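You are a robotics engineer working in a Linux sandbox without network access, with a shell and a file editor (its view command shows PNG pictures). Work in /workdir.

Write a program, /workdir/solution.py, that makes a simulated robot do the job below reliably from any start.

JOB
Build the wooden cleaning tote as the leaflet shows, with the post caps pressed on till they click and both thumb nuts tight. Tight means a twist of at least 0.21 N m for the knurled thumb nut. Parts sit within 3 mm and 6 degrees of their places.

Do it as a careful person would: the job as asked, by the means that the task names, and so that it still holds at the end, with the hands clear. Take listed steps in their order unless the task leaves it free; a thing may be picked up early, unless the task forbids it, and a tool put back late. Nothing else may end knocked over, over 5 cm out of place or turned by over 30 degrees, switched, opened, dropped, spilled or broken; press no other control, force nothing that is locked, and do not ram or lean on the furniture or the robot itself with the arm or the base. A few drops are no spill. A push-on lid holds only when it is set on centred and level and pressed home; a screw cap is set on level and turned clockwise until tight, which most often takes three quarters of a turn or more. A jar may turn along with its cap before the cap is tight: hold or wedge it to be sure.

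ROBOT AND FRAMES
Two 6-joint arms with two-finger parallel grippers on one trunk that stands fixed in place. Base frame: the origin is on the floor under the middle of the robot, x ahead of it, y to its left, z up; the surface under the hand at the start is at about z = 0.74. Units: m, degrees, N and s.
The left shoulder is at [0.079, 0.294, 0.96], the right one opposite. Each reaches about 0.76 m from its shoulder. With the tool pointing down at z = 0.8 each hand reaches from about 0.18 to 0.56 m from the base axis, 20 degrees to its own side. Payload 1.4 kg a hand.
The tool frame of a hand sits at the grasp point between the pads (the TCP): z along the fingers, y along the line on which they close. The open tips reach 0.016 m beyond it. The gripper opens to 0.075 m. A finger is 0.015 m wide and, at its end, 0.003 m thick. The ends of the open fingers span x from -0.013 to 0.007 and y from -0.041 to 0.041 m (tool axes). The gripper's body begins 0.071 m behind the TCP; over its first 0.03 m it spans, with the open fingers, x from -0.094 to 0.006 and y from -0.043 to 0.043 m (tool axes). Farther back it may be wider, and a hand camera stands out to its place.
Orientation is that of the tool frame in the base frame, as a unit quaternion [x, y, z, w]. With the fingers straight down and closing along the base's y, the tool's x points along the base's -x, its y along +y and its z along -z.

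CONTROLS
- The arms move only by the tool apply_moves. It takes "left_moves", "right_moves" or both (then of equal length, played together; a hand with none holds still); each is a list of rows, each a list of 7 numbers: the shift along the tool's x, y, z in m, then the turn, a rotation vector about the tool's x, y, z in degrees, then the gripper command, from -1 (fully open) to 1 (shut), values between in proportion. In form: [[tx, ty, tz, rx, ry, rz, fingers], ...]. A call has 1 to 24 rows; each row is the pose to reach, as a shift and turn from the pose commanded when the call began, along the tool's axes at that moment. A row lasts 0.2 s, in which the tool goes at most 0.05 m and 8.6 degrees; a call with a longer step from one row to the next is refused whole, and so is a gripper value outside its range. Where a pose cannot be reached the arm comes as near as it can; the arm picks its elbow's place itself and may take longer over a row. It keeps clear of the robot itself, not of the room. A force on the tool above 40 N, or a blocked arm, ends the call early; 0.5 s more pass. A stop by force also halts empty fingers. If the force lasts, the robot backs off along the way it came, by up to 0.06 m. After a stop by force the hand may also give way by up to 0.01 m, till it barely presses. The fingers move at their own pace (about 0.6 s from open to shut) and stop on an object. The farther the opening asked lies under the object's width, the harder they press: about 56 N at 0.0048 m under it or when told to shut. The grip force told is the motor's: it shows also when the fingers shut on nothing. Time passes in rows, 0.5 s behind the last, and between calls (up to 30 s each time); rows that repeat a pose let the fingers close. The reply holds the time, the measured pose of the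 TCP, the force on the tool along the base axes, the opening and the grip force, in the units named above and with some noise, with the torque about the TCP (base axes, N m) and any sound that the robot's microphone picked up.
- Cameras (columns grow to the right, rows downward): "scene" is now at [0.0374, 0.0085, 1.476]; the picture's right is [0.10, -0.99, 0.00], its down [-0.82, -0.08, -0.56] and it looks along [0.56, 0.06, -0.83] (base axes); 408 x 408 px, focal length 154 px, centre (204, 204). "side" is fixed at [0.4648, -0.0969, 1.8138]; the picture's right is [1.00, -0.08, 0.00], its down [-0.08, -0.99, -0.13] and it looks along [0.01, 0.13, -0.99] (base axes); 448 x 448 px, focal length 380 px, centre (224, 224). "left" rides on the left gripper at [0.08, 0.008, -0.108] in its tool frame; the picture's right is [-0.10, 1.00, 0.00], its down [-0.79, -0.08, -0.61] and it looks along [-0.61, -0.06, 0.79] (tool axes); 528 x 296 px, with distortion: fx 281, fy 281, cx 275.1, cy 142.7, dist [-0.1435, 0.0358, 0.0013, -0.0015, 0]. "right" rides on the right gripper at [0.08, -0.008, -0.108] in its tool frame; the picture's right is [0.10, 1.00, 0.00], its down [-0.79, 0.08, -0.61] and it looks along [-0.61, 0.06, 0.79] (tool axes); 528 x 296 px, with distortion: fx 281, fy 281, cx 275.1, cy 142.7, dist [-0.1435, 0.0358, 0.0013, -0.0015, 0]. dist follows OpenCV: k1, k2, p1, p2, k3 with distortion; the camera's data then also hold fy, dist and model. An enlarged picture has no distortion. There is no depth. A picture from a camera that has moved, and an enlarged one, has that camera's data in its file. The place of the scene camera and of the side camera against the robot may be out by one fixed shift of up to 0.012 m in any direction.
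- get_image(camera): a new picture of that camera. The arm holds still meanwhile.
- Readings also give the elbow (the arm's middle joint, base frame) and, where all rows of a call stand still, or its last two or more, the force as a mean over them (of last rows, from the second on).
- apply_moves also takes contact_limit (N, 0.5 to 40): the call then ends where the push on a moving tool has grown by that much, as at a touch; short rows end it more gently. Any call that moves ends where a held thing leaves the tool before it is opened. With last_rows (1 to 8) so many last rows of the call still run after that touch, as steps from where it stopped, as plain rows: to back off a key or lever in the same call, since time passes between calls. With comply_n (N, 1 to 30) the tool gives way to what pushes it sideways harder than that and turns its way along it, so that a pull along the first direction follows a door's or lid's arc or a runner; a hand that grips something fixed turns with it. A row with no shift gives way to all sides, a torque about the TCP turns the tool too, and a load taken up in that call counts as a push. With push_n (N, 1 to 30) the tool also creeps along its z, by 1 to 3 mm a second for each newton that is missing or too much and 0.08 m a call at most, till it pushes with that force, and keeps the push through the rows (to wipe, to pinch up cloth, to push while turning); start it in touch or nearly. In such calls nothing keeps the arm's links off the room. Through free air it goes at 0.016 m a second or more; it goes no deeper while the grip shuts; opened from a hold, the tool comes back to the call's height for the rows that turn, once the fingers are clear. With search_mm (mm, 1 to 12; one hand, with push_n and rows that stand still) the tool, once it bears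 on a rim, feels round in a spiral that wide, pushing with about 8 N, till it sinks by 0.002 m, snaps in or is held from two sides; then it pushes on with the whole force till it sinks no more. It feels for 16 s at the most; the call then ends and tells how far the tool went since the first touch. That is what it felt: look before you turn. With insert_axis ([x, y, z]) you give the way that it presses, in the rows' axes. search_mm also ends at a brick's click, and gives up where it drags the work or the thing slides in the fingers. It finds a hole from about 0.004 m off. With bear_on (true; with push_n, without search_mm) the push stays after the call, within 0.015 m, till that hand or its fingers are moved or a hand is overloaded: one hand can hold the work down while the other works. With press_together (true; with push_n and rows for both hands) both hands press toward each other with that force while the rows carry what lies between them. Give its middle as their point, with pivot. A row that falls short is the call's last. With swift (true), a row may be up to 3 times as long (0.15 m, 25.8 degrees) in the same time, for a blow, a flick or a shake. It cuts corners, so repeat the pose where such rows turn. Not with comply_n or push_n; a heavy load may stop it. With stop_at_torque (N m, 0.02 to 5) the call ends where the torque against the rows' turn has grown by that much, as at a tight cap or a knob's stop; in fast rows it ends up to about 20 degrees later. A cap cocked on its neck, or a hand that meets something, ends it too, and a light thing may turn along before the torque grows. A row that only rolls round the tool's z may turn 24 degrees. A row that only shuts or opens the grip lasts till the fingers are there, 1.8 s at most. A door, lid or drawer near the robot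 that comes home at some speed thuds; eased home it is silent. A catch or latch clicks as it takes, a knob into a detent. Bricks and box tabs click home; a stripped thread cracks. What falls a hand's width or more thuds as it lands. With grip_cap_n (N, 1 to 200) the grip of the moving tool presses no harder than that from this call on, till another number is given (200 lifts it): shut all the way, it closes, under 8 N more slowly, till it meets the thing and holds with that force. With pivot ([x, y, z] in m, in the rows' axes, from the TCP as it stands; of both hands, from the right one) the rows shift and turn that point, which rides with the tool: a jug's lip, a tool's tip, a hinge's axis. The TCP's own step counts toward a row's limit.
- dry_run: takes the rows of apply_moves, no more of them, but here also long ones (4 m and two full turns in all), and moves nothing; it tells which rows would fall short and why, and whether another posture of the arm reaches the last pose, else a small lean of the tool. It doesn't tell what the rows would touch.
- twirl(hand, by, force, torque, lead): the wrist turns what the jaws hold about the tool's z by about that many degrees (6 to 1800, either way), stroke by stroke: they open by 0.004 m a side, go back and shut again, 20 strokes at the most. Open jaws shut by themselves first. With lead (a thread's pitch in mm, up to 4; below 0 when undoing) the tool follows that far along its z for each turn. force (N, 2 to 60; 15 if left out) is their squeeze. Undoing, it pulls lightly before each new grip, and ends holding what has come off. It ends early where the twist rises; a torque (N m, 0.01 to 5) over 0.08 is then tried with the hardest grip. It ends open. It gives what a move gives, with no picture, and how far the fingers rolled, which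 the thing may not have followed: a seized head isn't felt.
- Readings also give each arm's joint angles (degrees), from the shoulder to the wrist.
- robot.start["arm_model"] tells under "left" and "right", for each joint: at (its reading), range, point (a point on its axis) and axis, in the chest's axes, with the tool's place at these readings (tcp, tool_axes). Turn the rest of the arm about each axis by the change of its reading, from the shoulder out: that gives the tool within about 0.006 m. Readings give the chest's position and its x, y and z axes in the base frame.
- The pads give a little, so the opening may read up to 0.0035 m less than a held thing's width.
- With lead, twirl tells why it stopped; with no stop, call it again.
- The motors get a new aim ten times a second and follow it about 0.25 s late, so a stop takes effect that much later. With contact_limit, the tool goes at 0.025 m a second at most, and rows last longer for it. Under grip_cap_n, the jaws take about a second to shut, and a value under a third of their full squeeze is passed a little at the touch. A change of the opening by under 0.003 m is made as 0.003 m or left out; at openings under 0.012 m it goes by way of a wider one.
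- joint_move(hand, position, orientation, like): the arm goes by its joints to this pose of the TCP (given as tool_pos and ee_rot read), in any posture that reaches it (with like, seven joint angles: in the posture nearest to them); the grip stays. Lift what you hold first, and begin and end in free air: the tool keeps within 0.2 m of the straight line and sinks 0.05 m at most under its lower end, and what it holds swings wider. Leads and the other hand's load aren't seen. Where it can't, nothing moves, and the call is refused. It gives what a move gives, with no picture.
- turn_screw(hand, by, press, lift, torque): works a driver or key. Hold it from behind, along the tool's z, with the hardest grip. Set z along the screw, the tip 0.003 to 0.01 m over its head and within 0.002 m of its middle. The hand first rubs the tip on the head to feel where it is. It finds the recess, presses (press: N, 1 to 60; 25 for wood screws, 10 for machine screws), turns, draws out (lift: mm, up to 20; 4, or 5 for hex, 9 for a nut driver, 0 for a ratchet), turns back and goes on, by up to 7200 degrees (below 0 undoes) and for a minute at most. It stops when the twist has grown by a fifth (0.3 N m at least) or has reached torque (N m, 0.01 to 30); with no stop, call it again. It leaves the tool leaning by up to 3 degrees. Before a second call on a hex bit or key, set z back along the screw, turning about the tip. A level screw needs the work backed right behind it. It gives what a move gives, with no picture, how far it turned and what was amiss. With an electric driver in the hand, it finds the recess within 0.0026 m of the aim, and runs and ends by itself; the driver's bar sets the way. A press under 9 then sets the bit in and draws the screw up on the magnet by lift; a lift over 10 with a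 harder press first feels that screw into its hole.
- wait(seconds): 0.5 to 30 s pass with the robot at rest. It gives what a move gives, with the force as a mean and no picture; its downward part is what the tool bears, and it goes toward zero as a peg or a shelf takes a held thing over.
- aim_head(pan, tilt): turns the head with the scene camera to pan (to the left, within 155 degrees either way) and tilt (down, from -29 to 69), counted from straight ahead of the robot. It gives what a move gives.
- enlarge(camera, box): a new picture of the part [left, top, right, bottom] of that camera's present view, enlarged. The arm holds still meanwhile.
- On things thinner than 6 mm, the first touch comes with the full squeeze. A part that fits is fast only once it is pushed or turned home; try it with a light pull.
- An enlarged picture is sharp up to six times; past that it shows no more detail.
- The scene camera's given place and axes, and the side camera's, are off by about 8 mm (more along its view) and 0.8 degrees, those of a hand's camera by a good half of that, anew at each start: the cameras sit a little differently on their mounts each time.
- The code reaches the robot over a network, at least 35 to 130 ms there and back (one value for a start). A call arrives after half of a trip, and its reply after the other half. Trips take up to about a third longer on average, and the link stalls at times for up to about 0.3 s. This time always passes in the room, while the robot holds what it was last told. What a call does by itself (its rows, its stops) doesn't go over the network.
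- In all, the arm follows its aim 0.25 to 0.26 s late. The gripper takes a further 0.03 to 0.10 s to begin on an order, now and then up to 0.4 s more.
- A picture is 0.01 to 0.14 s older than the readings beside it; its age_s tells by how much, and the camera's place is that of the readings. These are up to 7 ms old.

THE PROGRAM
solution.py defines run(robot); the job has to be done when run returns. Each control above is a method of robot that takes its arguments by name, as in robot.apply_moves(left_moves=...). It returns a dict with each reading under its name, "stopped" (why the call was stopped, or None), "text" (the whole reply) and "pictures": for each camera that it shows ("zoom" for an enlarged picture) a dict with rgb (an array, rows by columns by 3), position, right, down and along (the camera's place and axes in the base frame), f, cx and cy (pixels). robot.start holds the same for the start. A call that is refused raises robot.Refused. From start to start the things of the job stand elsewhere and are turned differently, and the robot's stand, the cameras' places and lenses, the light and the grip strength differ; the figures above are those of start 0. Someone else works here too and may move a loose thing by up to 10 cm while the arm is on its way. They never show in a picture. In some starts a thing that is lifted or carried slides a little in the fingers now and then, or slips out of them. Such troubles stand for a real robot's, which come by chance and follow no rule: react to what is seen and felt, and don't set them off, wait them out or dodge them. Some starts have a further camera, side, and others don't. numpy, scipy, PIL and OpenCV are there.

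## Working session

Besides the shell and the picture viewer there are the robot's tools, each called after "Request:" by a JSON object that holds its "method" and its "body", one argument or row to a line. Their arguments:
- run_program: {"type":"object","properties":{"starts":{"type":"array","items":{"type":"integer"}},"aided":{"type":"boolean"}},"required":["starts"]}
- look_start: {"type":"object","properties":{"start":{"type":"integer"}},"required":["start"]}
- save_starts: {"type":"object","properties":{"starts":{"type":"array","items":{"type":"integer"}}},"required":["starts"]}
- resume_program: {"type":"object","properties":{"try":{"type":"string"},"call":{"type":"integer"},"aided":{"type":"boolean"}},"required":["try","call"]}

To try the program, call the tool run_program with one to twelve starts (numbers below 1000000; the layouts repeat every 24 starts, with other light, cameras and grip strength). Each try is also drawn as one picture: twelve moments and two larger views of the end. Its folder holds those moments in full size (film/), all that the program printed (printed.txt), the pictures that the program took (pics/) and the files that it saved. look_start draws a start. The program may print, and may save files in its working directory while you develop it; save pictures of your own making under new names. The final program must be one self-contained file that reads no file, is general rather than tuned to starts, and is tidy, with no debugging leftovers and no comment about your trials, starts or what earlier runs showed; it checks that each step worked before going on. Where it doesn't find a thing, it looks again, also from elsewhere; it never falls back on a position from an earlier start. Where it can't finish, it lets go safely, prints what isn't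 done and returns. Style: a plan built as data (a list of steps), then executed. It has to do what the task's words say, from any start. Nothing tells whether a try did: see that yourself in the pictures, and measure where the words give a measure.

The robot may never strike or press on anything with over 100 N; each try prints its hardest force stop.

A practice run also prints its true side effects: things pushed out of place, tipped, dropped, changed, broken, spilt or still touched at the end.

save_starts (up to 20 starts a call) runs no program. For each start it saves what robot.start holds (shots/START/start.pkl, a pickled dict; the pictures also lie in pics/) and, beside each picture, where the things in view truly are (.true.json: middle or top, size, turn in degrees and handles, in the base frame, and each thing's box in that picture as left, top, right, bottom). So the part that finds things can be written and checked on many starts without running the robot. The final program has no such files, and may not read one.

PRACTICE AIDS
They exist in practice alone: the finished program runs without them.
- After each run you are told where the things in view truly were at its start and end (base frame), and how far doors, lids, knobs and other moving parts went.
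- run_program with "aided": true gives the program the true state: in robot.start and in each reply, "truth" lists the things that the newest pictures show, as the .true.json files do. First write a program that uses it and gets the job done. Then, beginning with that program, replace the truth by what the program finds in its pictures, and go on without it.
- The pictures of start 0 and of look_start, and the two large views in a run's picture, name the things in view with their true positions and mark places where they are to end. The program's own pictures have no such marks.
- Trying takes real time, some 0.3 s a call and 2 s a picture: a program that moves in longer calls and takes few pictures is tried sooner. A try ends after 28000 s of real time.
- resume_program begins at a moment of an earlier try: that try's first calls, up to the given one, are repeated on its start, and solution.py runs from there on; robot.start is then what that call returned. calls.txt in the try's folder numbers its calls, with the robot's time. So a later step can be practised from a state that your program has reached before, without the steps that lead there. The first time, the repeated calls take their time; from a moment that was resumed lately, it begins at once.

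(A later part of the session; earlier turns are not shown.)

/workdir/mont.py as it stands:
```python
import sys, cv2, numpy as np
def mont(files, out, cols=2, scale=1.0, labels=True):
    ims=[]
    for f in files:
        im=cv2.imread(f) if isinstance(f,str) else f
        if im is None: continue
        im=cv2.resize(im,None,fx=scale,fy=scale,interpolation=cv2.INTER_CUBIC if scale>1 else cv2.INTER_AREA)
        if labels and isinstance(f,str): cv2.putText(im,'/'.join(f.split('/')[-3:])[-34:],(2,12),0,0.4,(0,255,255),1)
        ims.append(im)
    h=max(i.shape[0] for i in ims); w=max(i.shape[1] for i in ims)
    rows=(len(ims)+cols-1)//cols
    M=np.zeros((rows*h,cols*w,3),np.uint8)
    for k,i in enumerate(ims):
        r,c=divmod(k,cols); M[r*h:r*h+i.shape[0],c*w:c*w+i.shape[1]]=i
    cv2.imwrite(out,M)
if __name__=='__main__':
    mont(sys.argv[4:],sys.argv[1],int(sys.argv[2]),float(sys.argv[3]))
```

View /workdir/tmp/a.png

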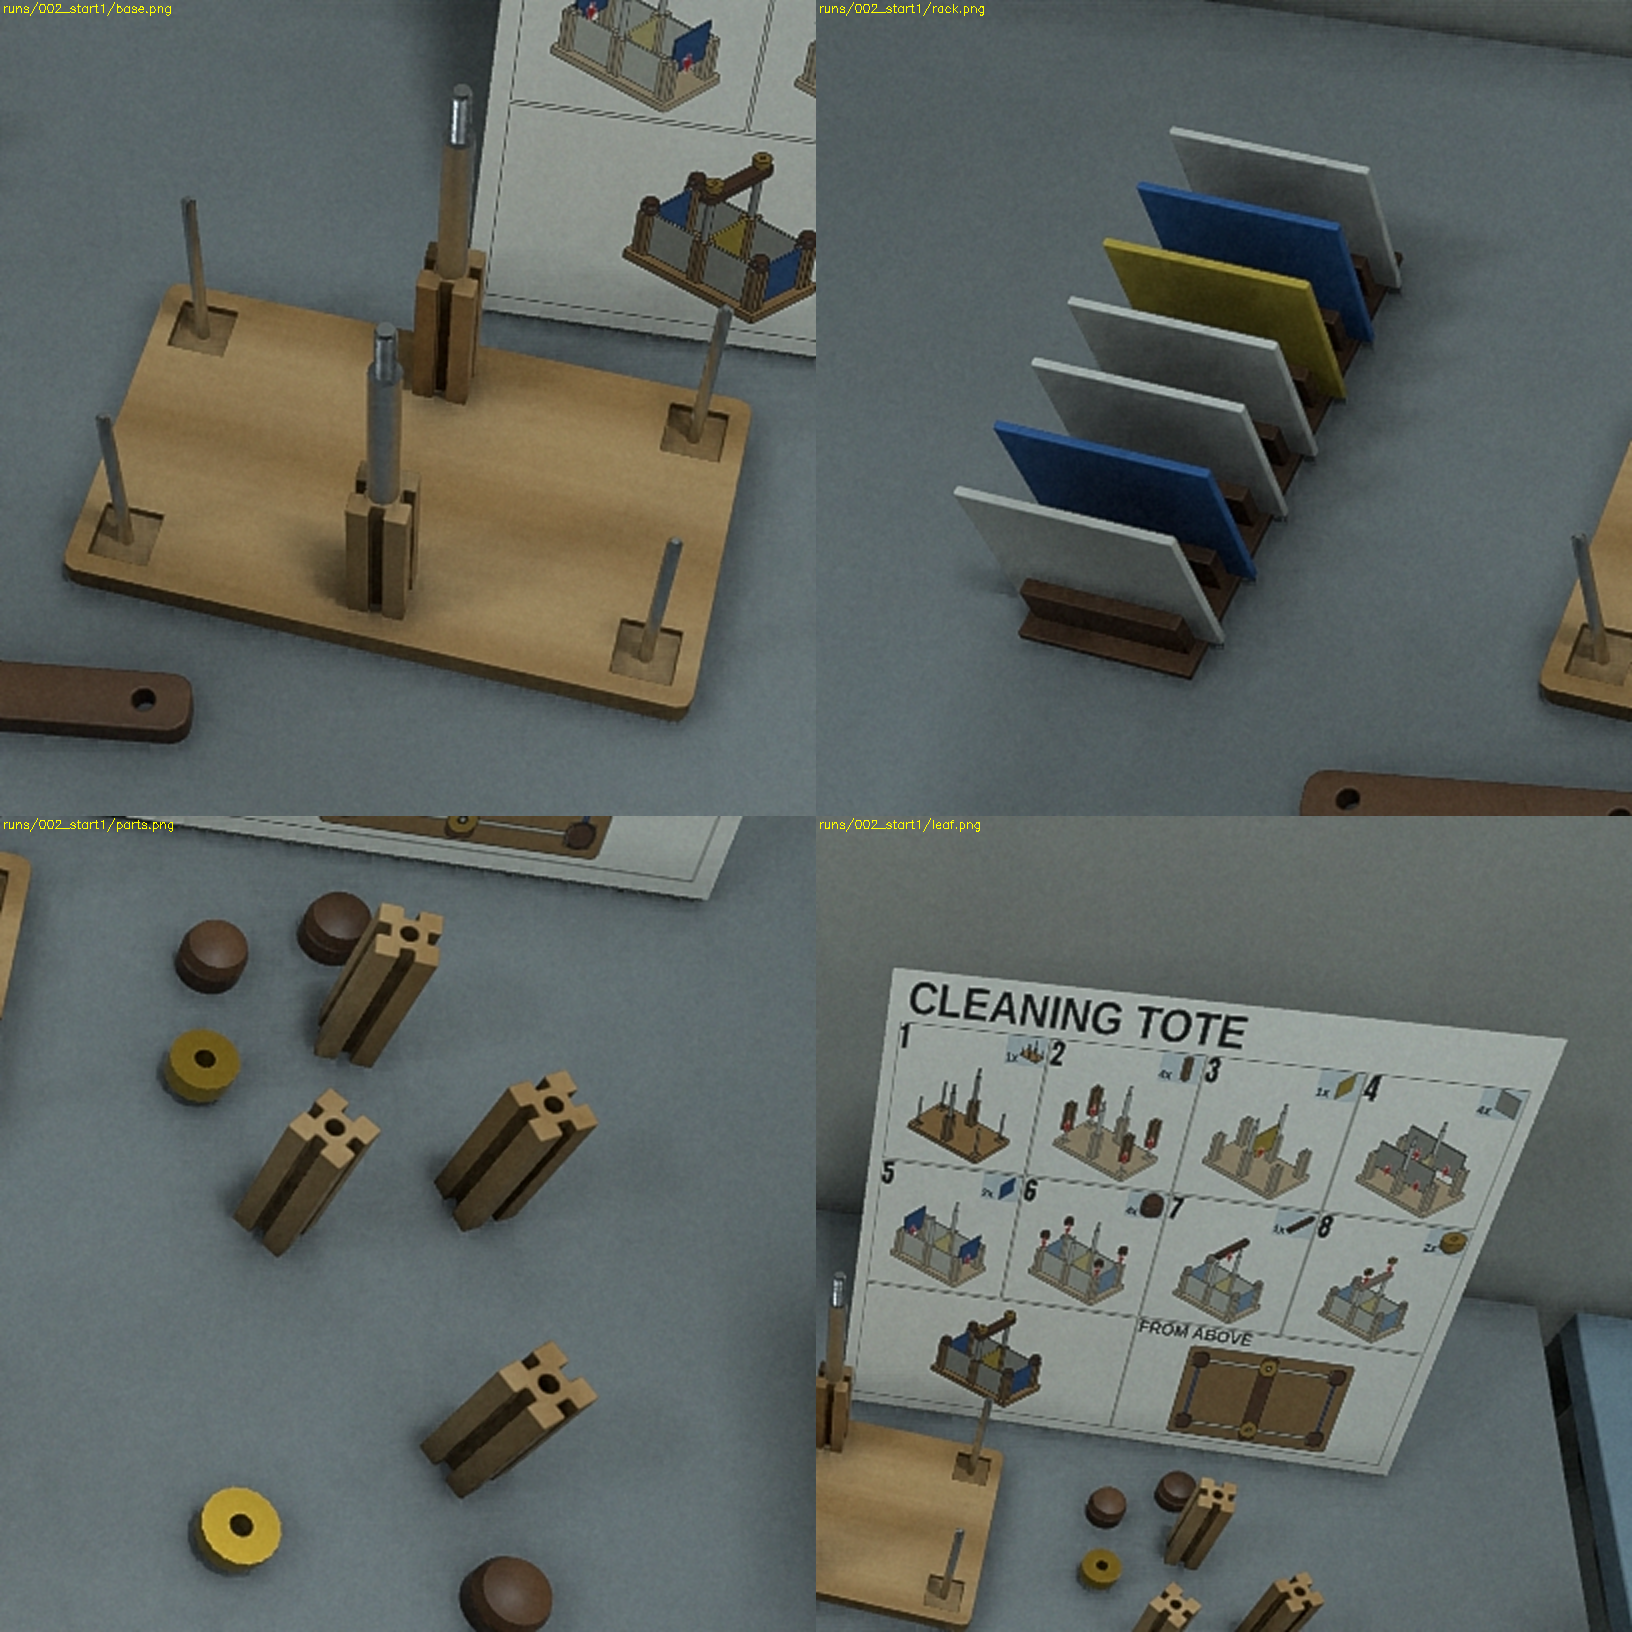

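View /workdir/runs/002_start1/film.png

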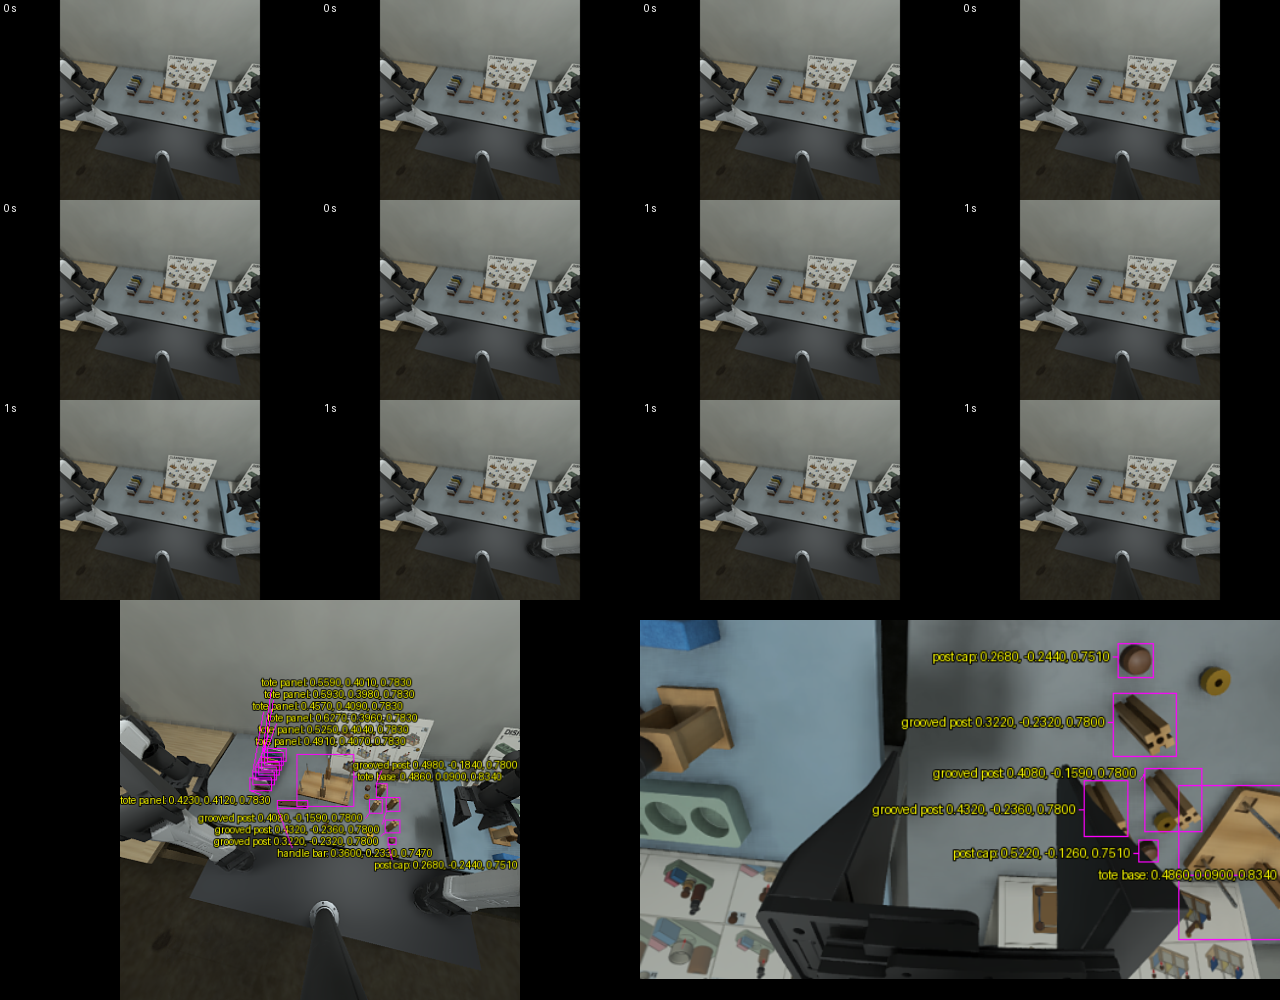

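```bash
cd /workdir; python3 - <<'EOF'
import json,glob,numpy as np
for i in range(12):
    T={}
    for f in glob.glob(f'shots/{i}/pics/*.true.json'):
        for t in json.load(open(f))['things']:
            T[(t['name'],tuple(t['centre']))]=t
    print('---',i)
    for n in sorted({k[0] for k in T}):
        L=[t for k,t in T.items() if k[0]==n]
        if n=='tote panel':
            L.sort(key=lambda t:t['centre'][0]); L=[L[0],L[-1]]
        print('  ',n,L[0]['size'],[(t['centre'][0],t['centre'][1],t['yaw']) for t in L], L[0]['foot_top_z'])
EOF
python3 mont.py tmp/a.png 4 1 shots/{0,1,2,3,4,5,6,7,8,9,10,11}/pics/000_side.png
```

```text
--- 0
   grooved post [0.024, 0.024, 0.08] [(0.477, -0.415, -153.0), (0.426, 0.074, 12.0), (0.38, -0.198, 14.0), (0.405, -0.099, -70.0)] [0.74, 0.82]
   handle bar [0.026, 0.148, 0.014] [(0.354, 0.063, -12.0)] [0.74, 0.754]
   post cap [0.028, 0.028, 0.022] [(0.572, -0.044, -98.0), (0.323, -0.157, 132.0), (0.522, 0.03, -33.0)] [0.74, 0.762]
   tote base [0.264, 0.154, 0.189] [(0.555, 0.201, 174.0)] [0.74, 0.929]
   tote panel [0.095, 0.004, 0.074] [(0.352, 0.427, -106.0), (0.548, 0.37, -106.0)] [0.746, 0.82]
--- 1
   grooved post [0.024, 0.024, 0.08] [(0.408, -0.159, 142.0), (0.432, -0.236, 118.0), (0.322, -0.232, -141.0), (0.498, -0.184, 175.0)] [0.74, 0.82]
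   handle bar [0.026, 0.148, 0.014] [(0.36, 0.233, -174.0)] [0.74, 0.754]
   post cap [0.028, 0.028, 0.022] [(0.268, -0.244, 22.0), (0.522, -0.126, -98.0), (0.546, -0.176, 121.0)] [0.74, 0.762]
   tote base [0.264, 0.154, 0.189] [(0.486, 0.09, 86.0)] [0.74, 0.929]
   tote panel [0.095, 0.004, 0.074] [(0.423, 0.412, -95.0), (0.627, 0.396, -95.0)] [0.746, 0.82]
--- 2
   grooved post [0.024, 0.024, 0.08] [(0.323, -0.423, -146.0), (0.384, -0.198, 112.0), (0.253, -0.213, 57.0), (0.354, -0.252, 90.0)] [0.74, 0.82]
   handle bar [0.026, 0.148, 0.014] [(0.626, -0.034, -83.0)] [0.74, 0.754]
   post cap [0.028, 0.028, 0.022] [(0.546, -0.406, 32.0), (0.252, -0.323, 106.0), (0.555, -0.295, -140.0)] [0.74, 0.762]
   tote base [0.264, 0.154, 0.189] [(0.399, -0.01, 89.0)] [0.74, 0.929]
   tote panel [0.095, 0.004, 0.074] [(0.33, 0.225, -90.0), (0.534, 0.224, -90.0)] [0.746, 0.82]
--- 3
   grooved post [0.024, 0.024, 0.08] [(0.486, -0.489, -111.0), (0.529, -0.252, -130.0), (0.314, -0.208, 140.0), (0.457, -0.2, 98.0)] [0.74, 0.82]
   handle bar [0.026, 0.148, 0.014] [(0.286, 0.026, -142.0)] [0.74, 0.754]
   post cap [0.028, 0.028, 0.022] [(0.431, -0.429, 93.0), (0.369, -0.353, -153.0), (0.269, -0.259, -66.0)] [0.74, 0.762]
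   tote base [0.264, 0.154, 0.189] [(0.479, 0.013, 95.0)] [0.74, 0.929]
   tote panel [0.095, 0.004, 0.074] [(0.359, 0.313, -102.0), (0.559, 0.27, -102.0)] [0.746, 0.82]
--- 4
   grooved post [0.024, 0.024, 0.08] [(0.658, 0.041, -107.0), (0.458, -0.302, 176.0), (0.39, -0.103, -78.0), (0.488, -0.384, -35.0)] [0.74, 0.82]
   handle bar [0.026, 0.148, 0.014] [(0.396, -0.229, 91.0)] [0.74, 0.754]
   post cap [0.028, 0.028, 0.022] [(0.579, -0.433, -68.0), (0.341, -0.11, 133.0), (0.341, -0.323, -89.0)] [0.74, 0.762]
   tote base [0.264, 0.154, 0.189] [(0.54, -0.034, -88.0)] [0.74, 0.929]
   tote panel [0.095, 0.004, 0.074] [(0.449, 0.269, -79.0), (0.649, 0.308, -79.0)] [0.746, 0.82]
--- 5
   grooved post [0.024, 0.024, 0.08] [(0.375, -0.326, -78.0), (0.376, -0.096, 69.0), (0.487, -0.244, -103.0), (0.226, 0.013, 45.0)] [0.74, 0.82]
   handle bar [0.026, 0.148, 0.014] [(0.252, 0.146, -1.0)] [0.74, 0.754]
   post cap [0.028, 0.028, 0.022] [(0.495, -0.368, -49.0), (0.378, -0.425, -33.0), (0.472, -0.056, 149.0)] [0.74, 0.762]
   tote base [0.264, 0.154, 0.189] [(0.426, 0.154, -89.0)] [0.74, 0.929]
   tote panel [0.095, 0.004, 0.074] [(0.285, 0.366, -92.0), (0.489, 0.357, -92.0)] [0.746, 0.82]
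--- 6
   grooved post [0.024, 0.024, 0.08] [(0.24, -0.094, 67.0), (0.397, -0.15, -76.0), (0.48, -0.214, 70.0), (0.264, -0.146, -64.0)] [0.74, 0.82]
   handle bar [0.026, 0.148, 0.014] [(0.259, 0.051, -21.0)] [0.74, 0.754]
   post cap [0.028, 0.028, 0.022] [(0.187, -0.088, -24.0), (0.494, -0.405, -136.0), (0.43, -0.21, 166.0)] [0.74, 0.762]
   tote base [0.264, 0.154, 0.189] [(0.411, 0.065, 91.0)] [0.74, 0.929]
   tote panel [0.095, 0.004, 0.074] [(0.302, 0.358, -100.0), (0.503, 0.323, -100.0)] [0.746, 0.82]
--- 7
   grooved post [0.024, 0.024, 0.08] [(0.362, -0.265, 122.0), (0.485, -0.135, 37.0), (0.505, -0.291, -89.0), (0.357, 0.024, -103.0)] [0.74, 0.82]
   handle bar [0.026, 0.148, 0.014] [(0.36, 0.198, -136.0)] [0.74, 0.754]
   post cap [0.028, 0.028, 0.022] [(0.431, -0.246, 172.0), (0.616, -0.306, 80.0), (0.32, 0.086, -154.0)] [0.74, 0.762]
   tote base [0.264, 0.154, 0.189] [(0.521, 0.039, -91.0)] [0.74, 0.929]
   tote panel [0.095, 0.004, 0.074] [(0.462, 0.339, -76.0), (0.66, 0.39, -76.0)] [0.746, 0.82]
--- 8
   grooved post [0.024, 0.024, 0.08] [(0.354, -0.047, 14.0), (0.464, -0.19, 19.0), (0.506, -0.345, -76.0), (0.284, -0.413, 30.0)] [0.74, 0.82]
   handle bar [0.026, 0.148, 0.014] [(0.298, 0.099, -9.0)] [0.74, 0.754]
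   post cap [0.028, 0.028, 0.022] [(0.267, -0.187, -145.0), (0.349, -0.388, -43.0), (0.41, -0.287, 61.0)] [0.74, 0.762]
   tote base [0.264, 0.154, 0.189] [(0.554, 0.162, -21.0)] [0.74, 0.929]
   tote panel [0.095, 0.004, 0.074] [(0.31, 0.356, -78.0), (0.51, 0.397, -78.0)] [0.746, 0.82]
--- 9
   grooved post [0.024, 0.024, 0.08] [(0.212, -0.213, 172.0), (0.184, 0.056, 6.0), (0.242, -0.026, -144.0), (0.438, 0.071, 2.0)] [0.74, 0.82]
   handle bar [0.026, 0.148, 0.014] [(0.244, 0.314, 88.0)] [0.74, 0.754]
   post cap [0.028, 0.028, 0.022] [(0.359, 0.016, 119.0), (0.363, -0.096, -28.0), (0.366, -0.203, -124.0)] [0.74, 0.762]
   tote base [0.264, 0.154, 0.189] [(0.396, 0.187, 3.0)] [0.74, 0.929]
   tote panel [0.095, 0.004, 0.074] [(0.188, 0.426, -89.0), (0.392, 0.428, -89.0)] [0.746, 0.82]
--- 10
   grooved post [0.024, 0.024, 0.08] [(0.67, 0.092, -129.0), (0.346, 0.119, -39.0), (0.3, -0.107, -21.0), (0.645, 0.199, 5.0)] [0.74, 0.82]
   handle bar [0.026, 0.148, 0.014] [(0.339, 0.24, -18.0)] [0.74, 0.754]
   post cap [0.028, 0.028, 0.022] [(0.501, -0.232, 113.0), (0.388, -0.126, 178.0), (0.502, -0.373, -38.0)] [0.74, 0.762]
   tote base [0.264, 0.154, 0.189] [(0.51, 0.13, -90.0)] [0.74, 0.929]
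   tote panel [0.095, 0.004, 0.074] [(0.46, 0.418, -117.0), (0.641, 0.324, -117.0)] [0.746, 0.82]
--- 11
   grooved post [0.024, 0.024, 0.08] [(0.196, -0.378, 178.0), (0.201, -0.342, -117.0), (0.269, 0.033, 69.0), (0.471, -0.252, 172.0)] [0.74, 0.764]
   handle bar [0.026, 0.148, 0.014] [(0.218, -0.08, 63.0)] [0.74, 0.754]
   post cap [0.028, 0.028, 0.022] [(0.463, -0.2, 115.0), (0.217, -0.162, -163.0), (0.438, -0.389, -97.0)] [0.74, 0.762]
   tote base [0.264, 0.154, 0.189] [(0.468, 0.039, 170.0)] [0.74, 0.929]
   tote panel [0.095, 0.004, 0.074] [(0.33, 0.284, -105.0), (0.527, 0.232, -105.0)] [0.746, 0.82]
```

View /workdir/tmp/a.png

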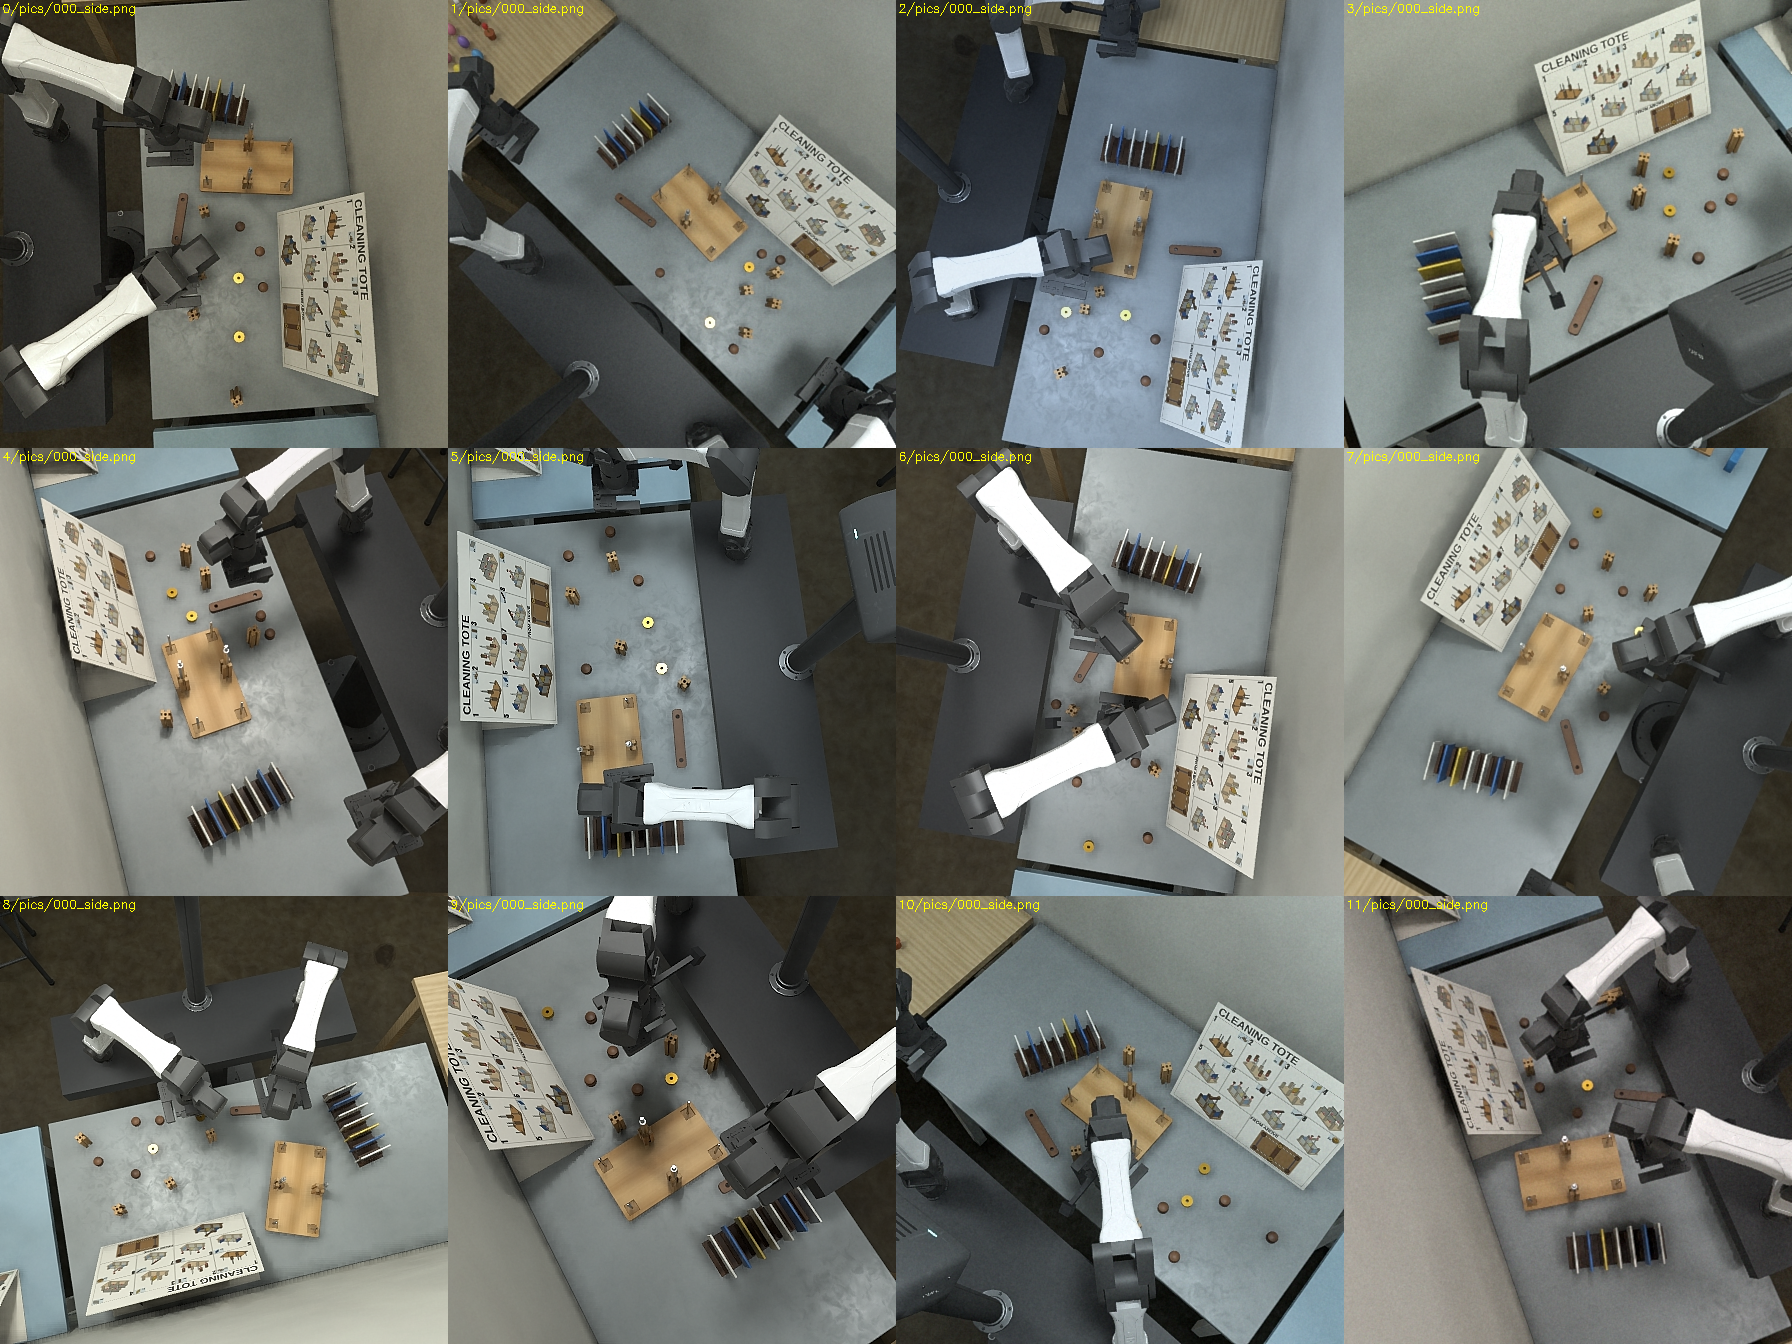

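```bash
cd /workdir; python3 - <<'EOF'
import json,glob,numpy as np
for f in glob.glob(f'shots/11/pics/*.true.json'):
    for t in json.load(open(f))['things']:
        if t['name']=='grooved post': print(f,t)
for i in range(12):
  for t in json.load(open(f'shots/{i}/pics/000_scene.true.json'))['things']:
    if t['tilt']: print(i,t)
EOF
python3 mont.py tmp/a.png 2 2 shots/11/pics/000_{scene,side,left,right}.png
```

```text
shots/11/pics/000_side.true.json {'name': 'grooved post', 'centre': [0.196, -0.378, 0.752], 'size': [0.024, 0.024, 0.08], 'yaw': 178.0, 'tilt': 90, 'foot_top_z': [0.74, 0.764], 'box': [251, 91, 279, 110]}
shots/11/pics/000_side.true.json {'name': 'grooved post', 'centre': [0.201, -0.342, 0.78], 'size': [0.024, 0.024, 0.08], 'yaw': -117.0, 'tilt': 0, 'foot_top_z': [0.74, 0.82], 'box': [262, 97, 274, 118]}
shots/11/pics/000_side.true.json {'name': 'grooved post', 'centre': [0.269, 0.033, 0.78], 'size': [0.024, 0.024, 0.08], 'yaw': 69.0, 'tilt': 0, 'foot_top_z': [0.74, 0.82]}
shots/11/pics/000_side.true.json {'name': 'grooved post', 'centre': [0.471, -0.252, 0.78], 'size': [0.024, 0.024, 0.08], 'yaw': 172.0, 'tilt': 0, 'foot_top_z': [0.74, 0.82], 'box': [179, 161, 192, 181]}
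shots/11/pics/000_scene.true.json {'name': 'grooved post', 'centre': [0.196, -0.378, 0.752], 'size': [0.024, 0.024, 0.08], 'yaw': 178.0, 'tilt': 90, 'foot_top_z': [0.74, 0.764], 'box': [299, 239, 313, 255]}
shots/11/pics/000_scene.true.json {'name': 'grooved post', 'centre': [0.201, -0.342, 0.78], 'size': [0.024, 0.024, 0.08], 'yaw': -117.0, 'tilt': 0, 'foot_top_z': [0.74, 0.82], 'box': [292, 241, 309, 256]}
shots/11/pics/000_scene.true.json {'name': 'grooved post', 'centre': [0.269, 0.033, 0.78], 'size': [0.024, 0.024, 0.08], 'yaw': 69.0, 'tilt': 0, 'foot_top_z': [0.74, 0.82], 'box': [181, 239, 191, 254]}
shots/11/pics/000_scene.true.json {'name': 'grooved post', 'centre': [0.471, -0.252, 0.78], 'size': [0.024, 0.024, 0.08], 'yaw': 172.0, 'tilt': 0, 'foot_top_z': [0.74, 0.82], 'box': [247, 178, 258, 195]}
shots/11/pics/000_right.true.json {'name': 'grooved post', 'centre': [0.196, -0.378, 0.752], 'size': [0.024, 0.024, 0.08], 'yaw': 178.0, 'tilt': 90, 'foot_top_z': [0.74, 0.764]}
shots/11/pics/000_right.true.json {'name': 'grooved post', 'centre': [0.201, -0.342, 0.78], 'size': [0.024, 0.024, 0.08], 'yaw': -117.0, 'tilt': 0, 'foot_top_z': [0.74, 0.82]}
shots/11/pics/000_right.true.json {'name': 'grooved post', 'centre': [0.269, 0.033, 0.78], 'size': [0.024, 0.024, 0.08], 'yaw': 69.0, 'tilt': 0, 'foot_top_z': [0.74, 0.82], 'box': [484, -15, 549, 27]}
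shots/11/pics/000_right.true.json {'name': 'grooved post', 'centre': [0.471, -0.252, 0.78], 'size': [0.024, 0.024, 0.08], 'yaw': 172.0, 'tilt': 0, 'foot_top_z': [0.74, 0.82], 'box': [210, 99, 243, 153]}
shots/11/pics/000_left.true.json {'name': 'grooved post', 'centre': [0.196, -0.378, 0.752], 'size': [0.024, 0.024, 0.08], 'yaw': 178.0, 'tilt': 90, 'foot_top_z': [0.74, 0.764]}
shots/11/pics/000_left.true.json {'name': 'grooved post', 'centre': [0.201, -0.342, 0.78], 'size': [0.024, 0.024, 0.08], 'yaw': -117.0, 'tilt': 0, 'foot_top_z': [0.74, 0.82]}
shots/11/pics/000_left.true.json {'name': 'grooved post', 'centre': [0.269, 0.033, 0.78], 'size': [0.024, 0.024, 0.08], 'yaw': 69.0, 'tilt': 0, 'foot_top_z': [0.74, 0.82], 'box': [187, 23, 218, 65]}
shots/11/pics/000_left.true.json {'name': 'grooved post', 'centre': [0.471, -0.252, 0.78], 'size': [0.024, 0.024, 0.08], 'yaw': 172.0, 'tilt': 0, 'foot_top_z': [0.74, 0.82], 'box': [75, 175, 113, 218]}
11 {'name': 'grooved post', 'centre': [0.196, -0.378, 0.752], 'size': [0.024, 0.024, 0.08], 'yaw': 178.0, 'tilt': 90, 'foot_top_z': [0.74, 0.764], 'box': [299, 239, 313, 255]}
```

View /workdir/tmp/a.png

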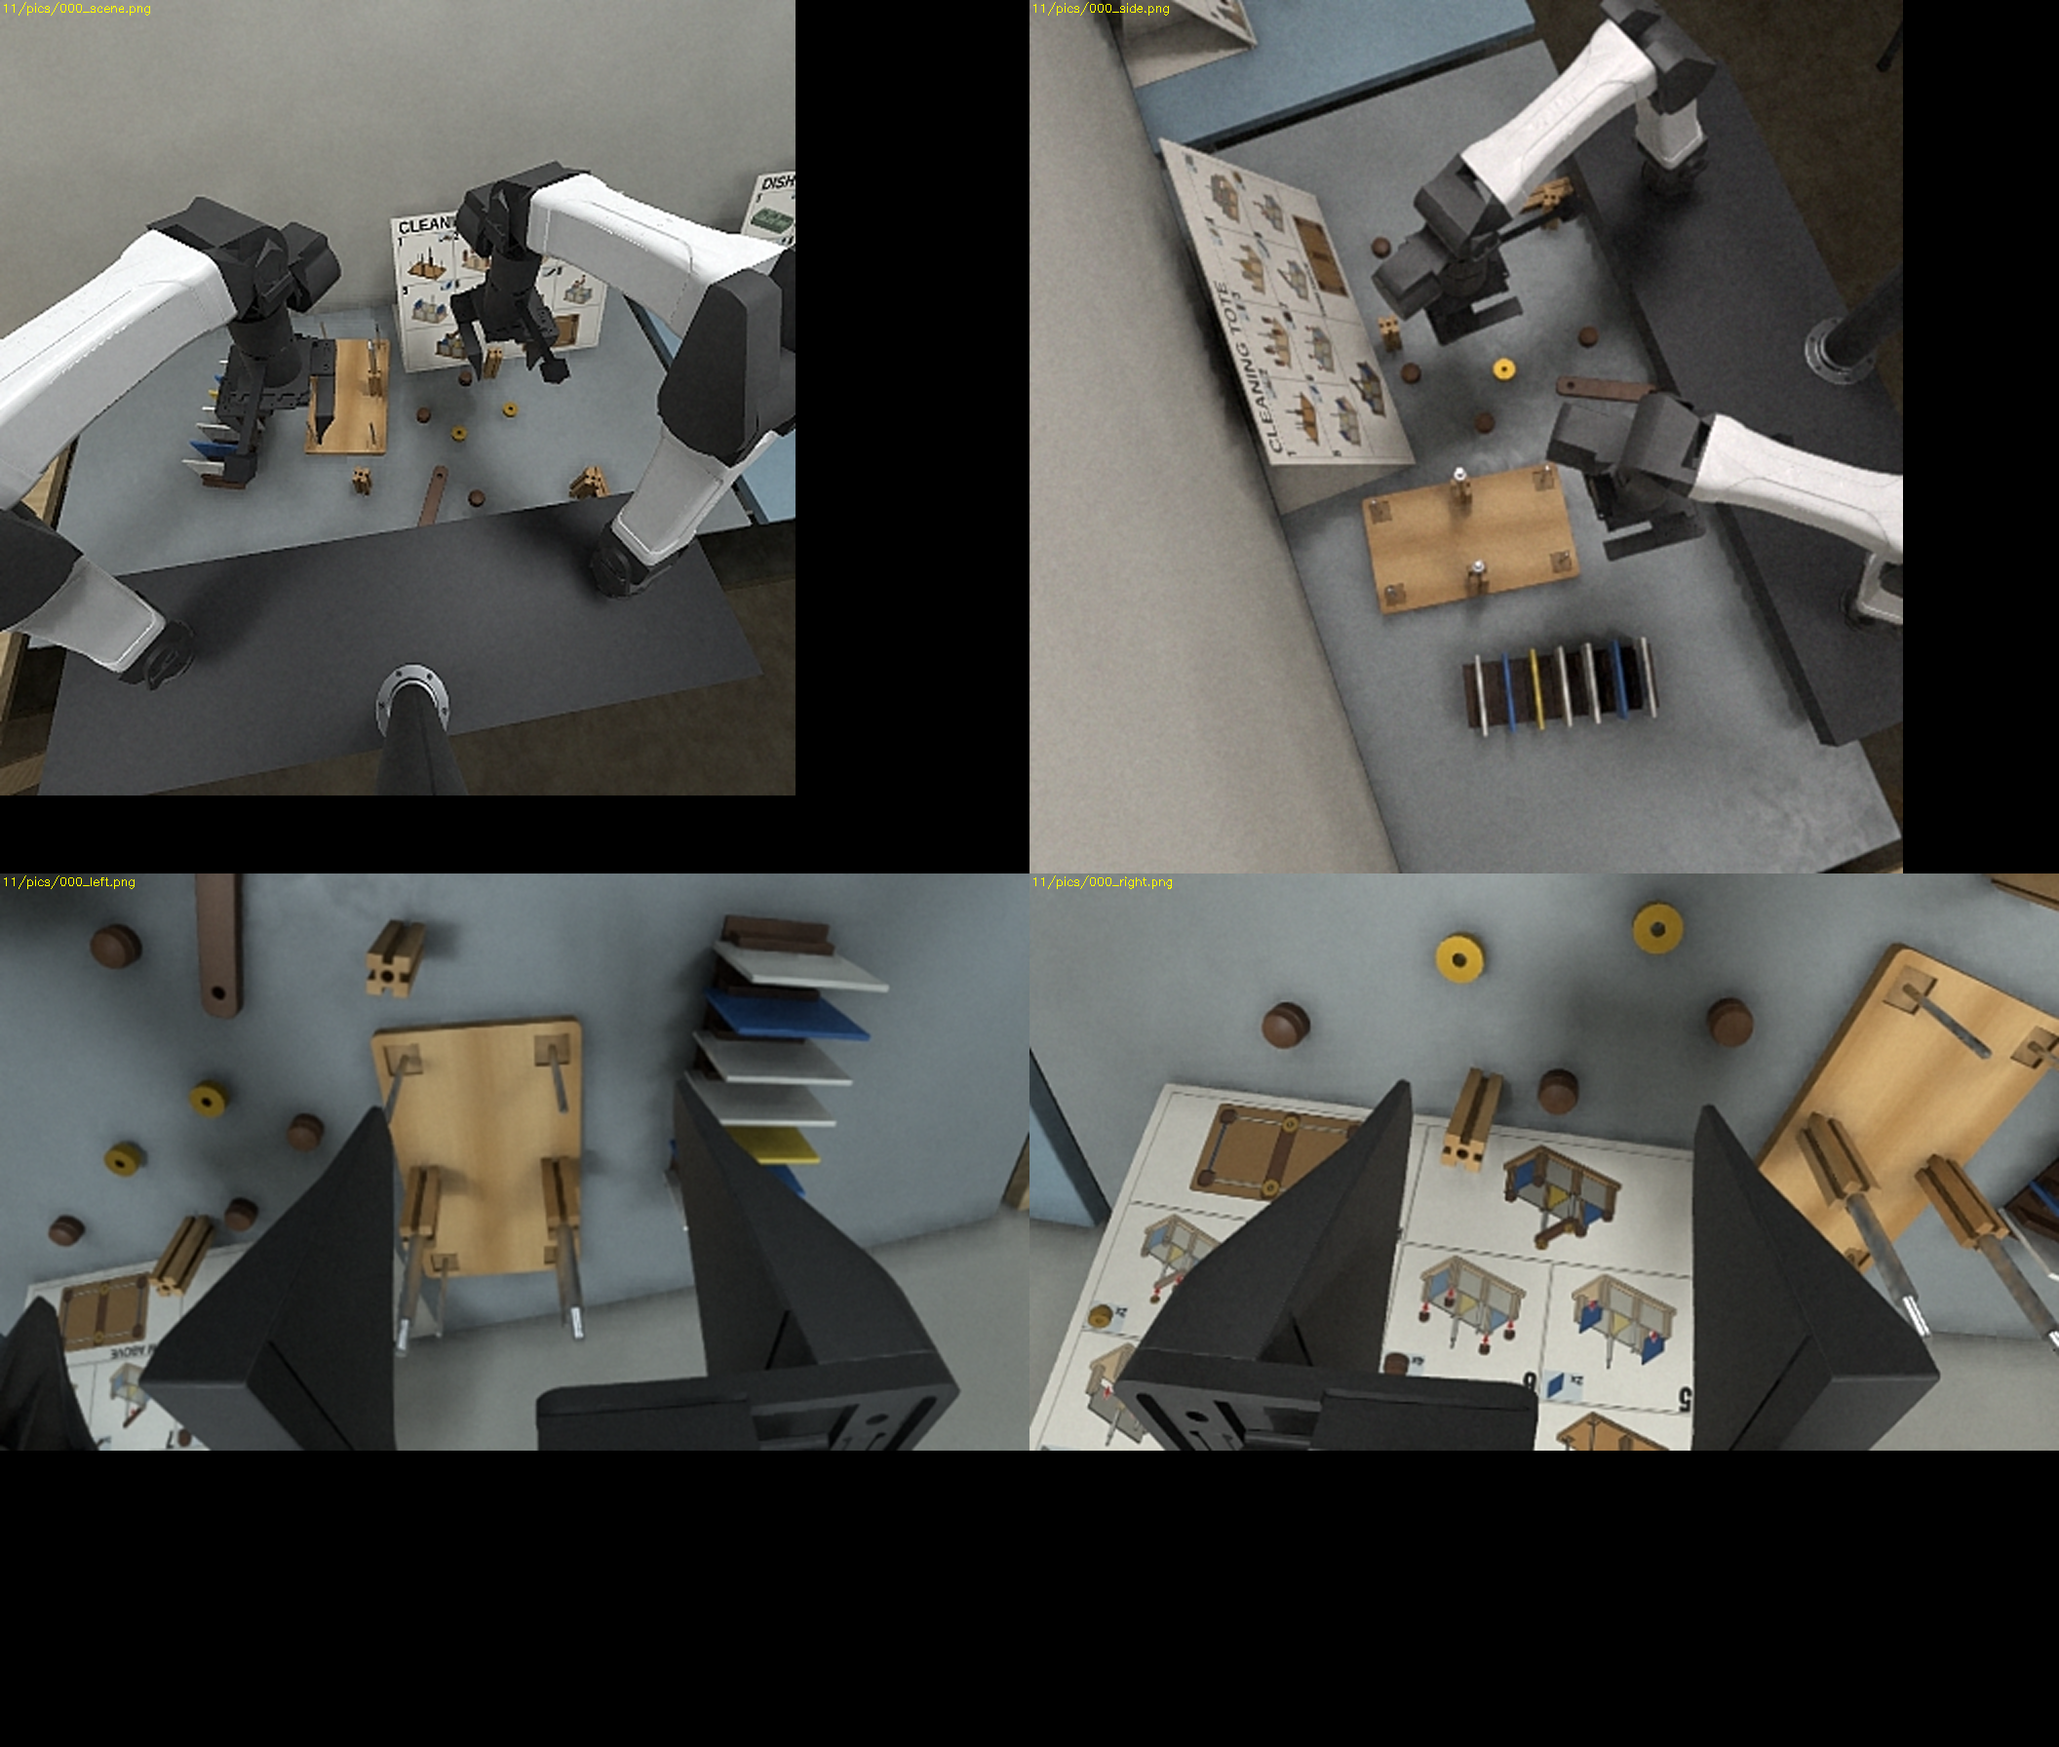

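```bash
cd /workdir; cat > solution.py <<'EOF'
import numpy as np, cv2, time
from scipy.spatial.transform import Rotation as Rot
def run(robot):
    s=robot.start
    t0=time.time()
    def show(tag,r):
        print(tag, round(time.time()-t0,1), r['t'], r['left_tool_pos'], r['left_ee_rot'], r['left_ft_force'], list(r.get('pictures',{})), r['stopped'])
    r=robot.apply_moves(left_moves=[[0,0,0,0,0,0,-1]]); show('still',r); print(r['text']); print(list(r))
    r=robot.joint_move(hand='left',position=[0.40,0.15,1.02],orientation=[0,1,0,0]); show('jm',r); print(r['text'])
    for k in range(6):
        r=robot.apply_moves(left_moves=[[0.001,0,0,0,0,0,-1]]); show('x+1',r)
    for k in range(10):
        r=robot.apply_moves(left_moves=[[-0.001,0,0,0,0,0,-1]]); show('x-1',r)
    for k in range(6):
        r=robot.apply_moves(left_moves=[[0,0.001,0,0,0,0,-1]]); show('y+1',r)
    for k in range(10):
        r=robot.apply_moves(left_moves=[[0,-0.001,0,0,0,0,-1]]); show('y-1',r)
    for k in range(6):
        r=robot.apply_moves(left_moves=[[0,0,0.001,0,0,0,-1]]); show('z+1',r)
    for k in range(10):
        r=robot.apply_moves(left_moves=[[0,0,-0.001,0,0,0,-1]]); show('z-1',r)
    r=robot.wait(seconds=2); show('wait',r)
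    r=robot.get_image(camera='left'); show('img',r) if 't' in r else print(list(r)); print(r['text'])
    r=robot.dry_run(left_moves=[[-0.4,0,0,0,0,0,-1]]); print(r)
    r=robot.enlarge(camera='left',box=[200,50,400,200]); print(r['text'], {k:(v.shape if k=='rgb' else v) for k,v in r['pictures']['zoom'].items()}, time.time()-t0)
    r=robot.enlarge(camera='left',box=[200,50,260,200]); print(r['text'], {k:(v.shape if k=='rgb' else v) for k,v in r['pictures']['zoom'].items()}, time.time()-t0)
    r=robot.enlarge(camera='left',box=[0,0,528,296]); print(r['text'], {k:(v.shape if k=='rgb' else v) for k,v in r['pictures']['zoom'].items()}, time.time()-t0)
    r=robot.enlarge(camera='left',box=[100,0,400,100]); print(r['text'], {k:(v.shape if k=='rgb' else v) for k,v in r['pictures']['zoom'].items()}, time.time()-t0)
    r=robot.aim_head(pan=0,tilt=60); show('head',r)
EOF
```

```text
(no output)
```

Request:
{"method": "run_program", "body": {
  "starts": [1]
}}

```text
start 1: the program crashed; ended at 1 s after 2 calls; force stops 0; side effects: none; picture: runs/003_start1/film.png
truly, at the start (base frame, m): tote base middle [0.486, 0.09, 0.834], turned 86.0 degrees; grooved post middle [0.408, -0.159, 0.78], turned 142.0 degrees; grooved post middle [0.432, -0.236, 0.78], turned 118.0 degrees; grooved post middle [0.322, -0.232, 0.78], turned -141.0 degrees; grooved post middle [0.498, -0.184, 0.78], turned 175.0 degrees; tote panel middle [0.423, 0.412, 0.783], turned -95.0 degrees; tote panel middle [0.491, 0.407, 0.783], turned -95.0 degrees; tote panel middle [0.525, 0.404, 0.783], turned -95.0 degrees; tote panel middle [0.627, 0.396, 0.783], turned -95.0 degrees; tote panel middle [0.457, 0.409, 0.783], turned -95.0 degrees; tote panel middle [0.593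, 0.398, 0.783], turned -95.0 degrees; tote panel middle [0.559, 0.401, 0.783], turned -95.0 degrees; handle bar middle [0.36, 0.233, 0.747], turned -174.0 degrees; post cap middle [0.268, -0.244, 0.751], turned 22.0 degrees; post cap middle [0.522, -0.126, 0.751], turned -98.0 degrees; post cap middle [0.546, -0.176, 0.751], turned 121.0 degrees
truly, at the end (base frame, m): tote base middle [0.486, 0.09, 0.834], turned 86.0 degrees; grooved post middle [0.408, -0.159, 0.78], turned 142.0 degrees; grooved post middle [0.432, -0.236, 0.78], turned 118.0 degrees; grooved post middle [0.322, -0.232, 0.78], turned -141.0 degrees; grooved post middle [0.498, -0.184, 0.78], turned 175.0 degrees; tote panel middle [0.423, 0.412, 0.783], turned -95.0 degrees; tote panel middle [0.491, 0.407, 0.783], turned -95.0 degrees; tote panel middle [0.525, 0.404, 0.783], turned -95.0 degrees; tote panel middle [0.627, 0.396, 0.783], turned -95.0 degrees; tote panel middle [0.457, 0.409, 0.783], turned -95.0 degrees; tote panel middle [0.593, 0.398, 0.783], turned -95.0 degrees; tote panel middle [0.559, 0.401, 0.783], turned -95.0 degrees; handle bar middle [0.36, 0.233, 0.747], turned -174.0 degrees; post cap middle [0.268, -0.244, 0.751], turned 22.0 degrees; post cap middle [0.522, -0.126, 0.751], turned -98.0 degrees; post cap middle [0.546, -0.176, 0.751], turned 121.0 degrees
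still 0.6 0.8 [0.2193, 0.5118, 0.9681] [-0.002, 1.0, 0.004, 0.003] [0.4, 0.2, 0.4] [] None
t: 0.8
left_tool_pos: [0.2193, 0.5118, 0.9681]
left_ee_rot: [-0.002, 1.0, 0.004, 0.003]
left_ft_force: [0.4, 0.2, 0.4]
left_mean force: [-0.17, -0.15, -0.17]
left_torque: [-0.01, 0.0, 0.01]
left_finger_gap: 0.0749
left_grip_force: 0.1
left_joint angles: [-46.1, 4.3, 0.0, 102.9, 72.3, 90.1, -46.0]
left_elbow: [0.0869, 0.329, 1.223]
right_tool_pos: [0.2918, -0.4098, 0.9653]
right_ee_rot: [0.0, 1.0, -0.008, -0.007]
right_ft_force: [-0.8, 0.6, 0.7]
right_mean force: [0.13, 0.07, -0.26]
right_torque: [0.03, -0.01, -0.02]
right_finger_gap: 0.0749
right_grip_force: 0.1
right_joint angles: [-21.1, 5.9, 0.0, 101.9, 72.7, 91.1, -21.1]
right_elbow: [0.1039, -0.317, 1.223]
left joints allow a turn about the tool's z of: [70.0, -170.0]
chest position: [-0.0001, -0.0, 0.96]
chest axes: [[1.0, 0.0, 0.0], [0.0, 1.0, 0.0], [0.0, 0.0, 1.0]]
head pan, tilt: [11.2, 60.9]
['stopped', 'text', 't', 'left_tool_pos', 'left_ee_rot', 'left_ft_force', 'left_mean force', 'left_torque', 'left_finger_gap', 'left_grip_force', 'left_joint angles', 'left_elbow', 'right_tool_pos', 'right_ee_rot', 'right_ft_force', 'right_mean force', 'right_torque', 'right_finger_gap', 'right_grip_force', 'right_joint angles', 'right_elbow', "left joints allow a turn about the tool's z of", 'chest position', 'chest axes', 'head pan, tilt', 'pictures']
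Traceback (most recent call last):
  File "solution.py", line 9, in run
    r=robot.joint_move(hand='left',position=[0.40,0.15,1.02],orientation=[0,1,0,0]); show('jm',r); print(r['text'])
Refused: it found no way there; nothing moved
```

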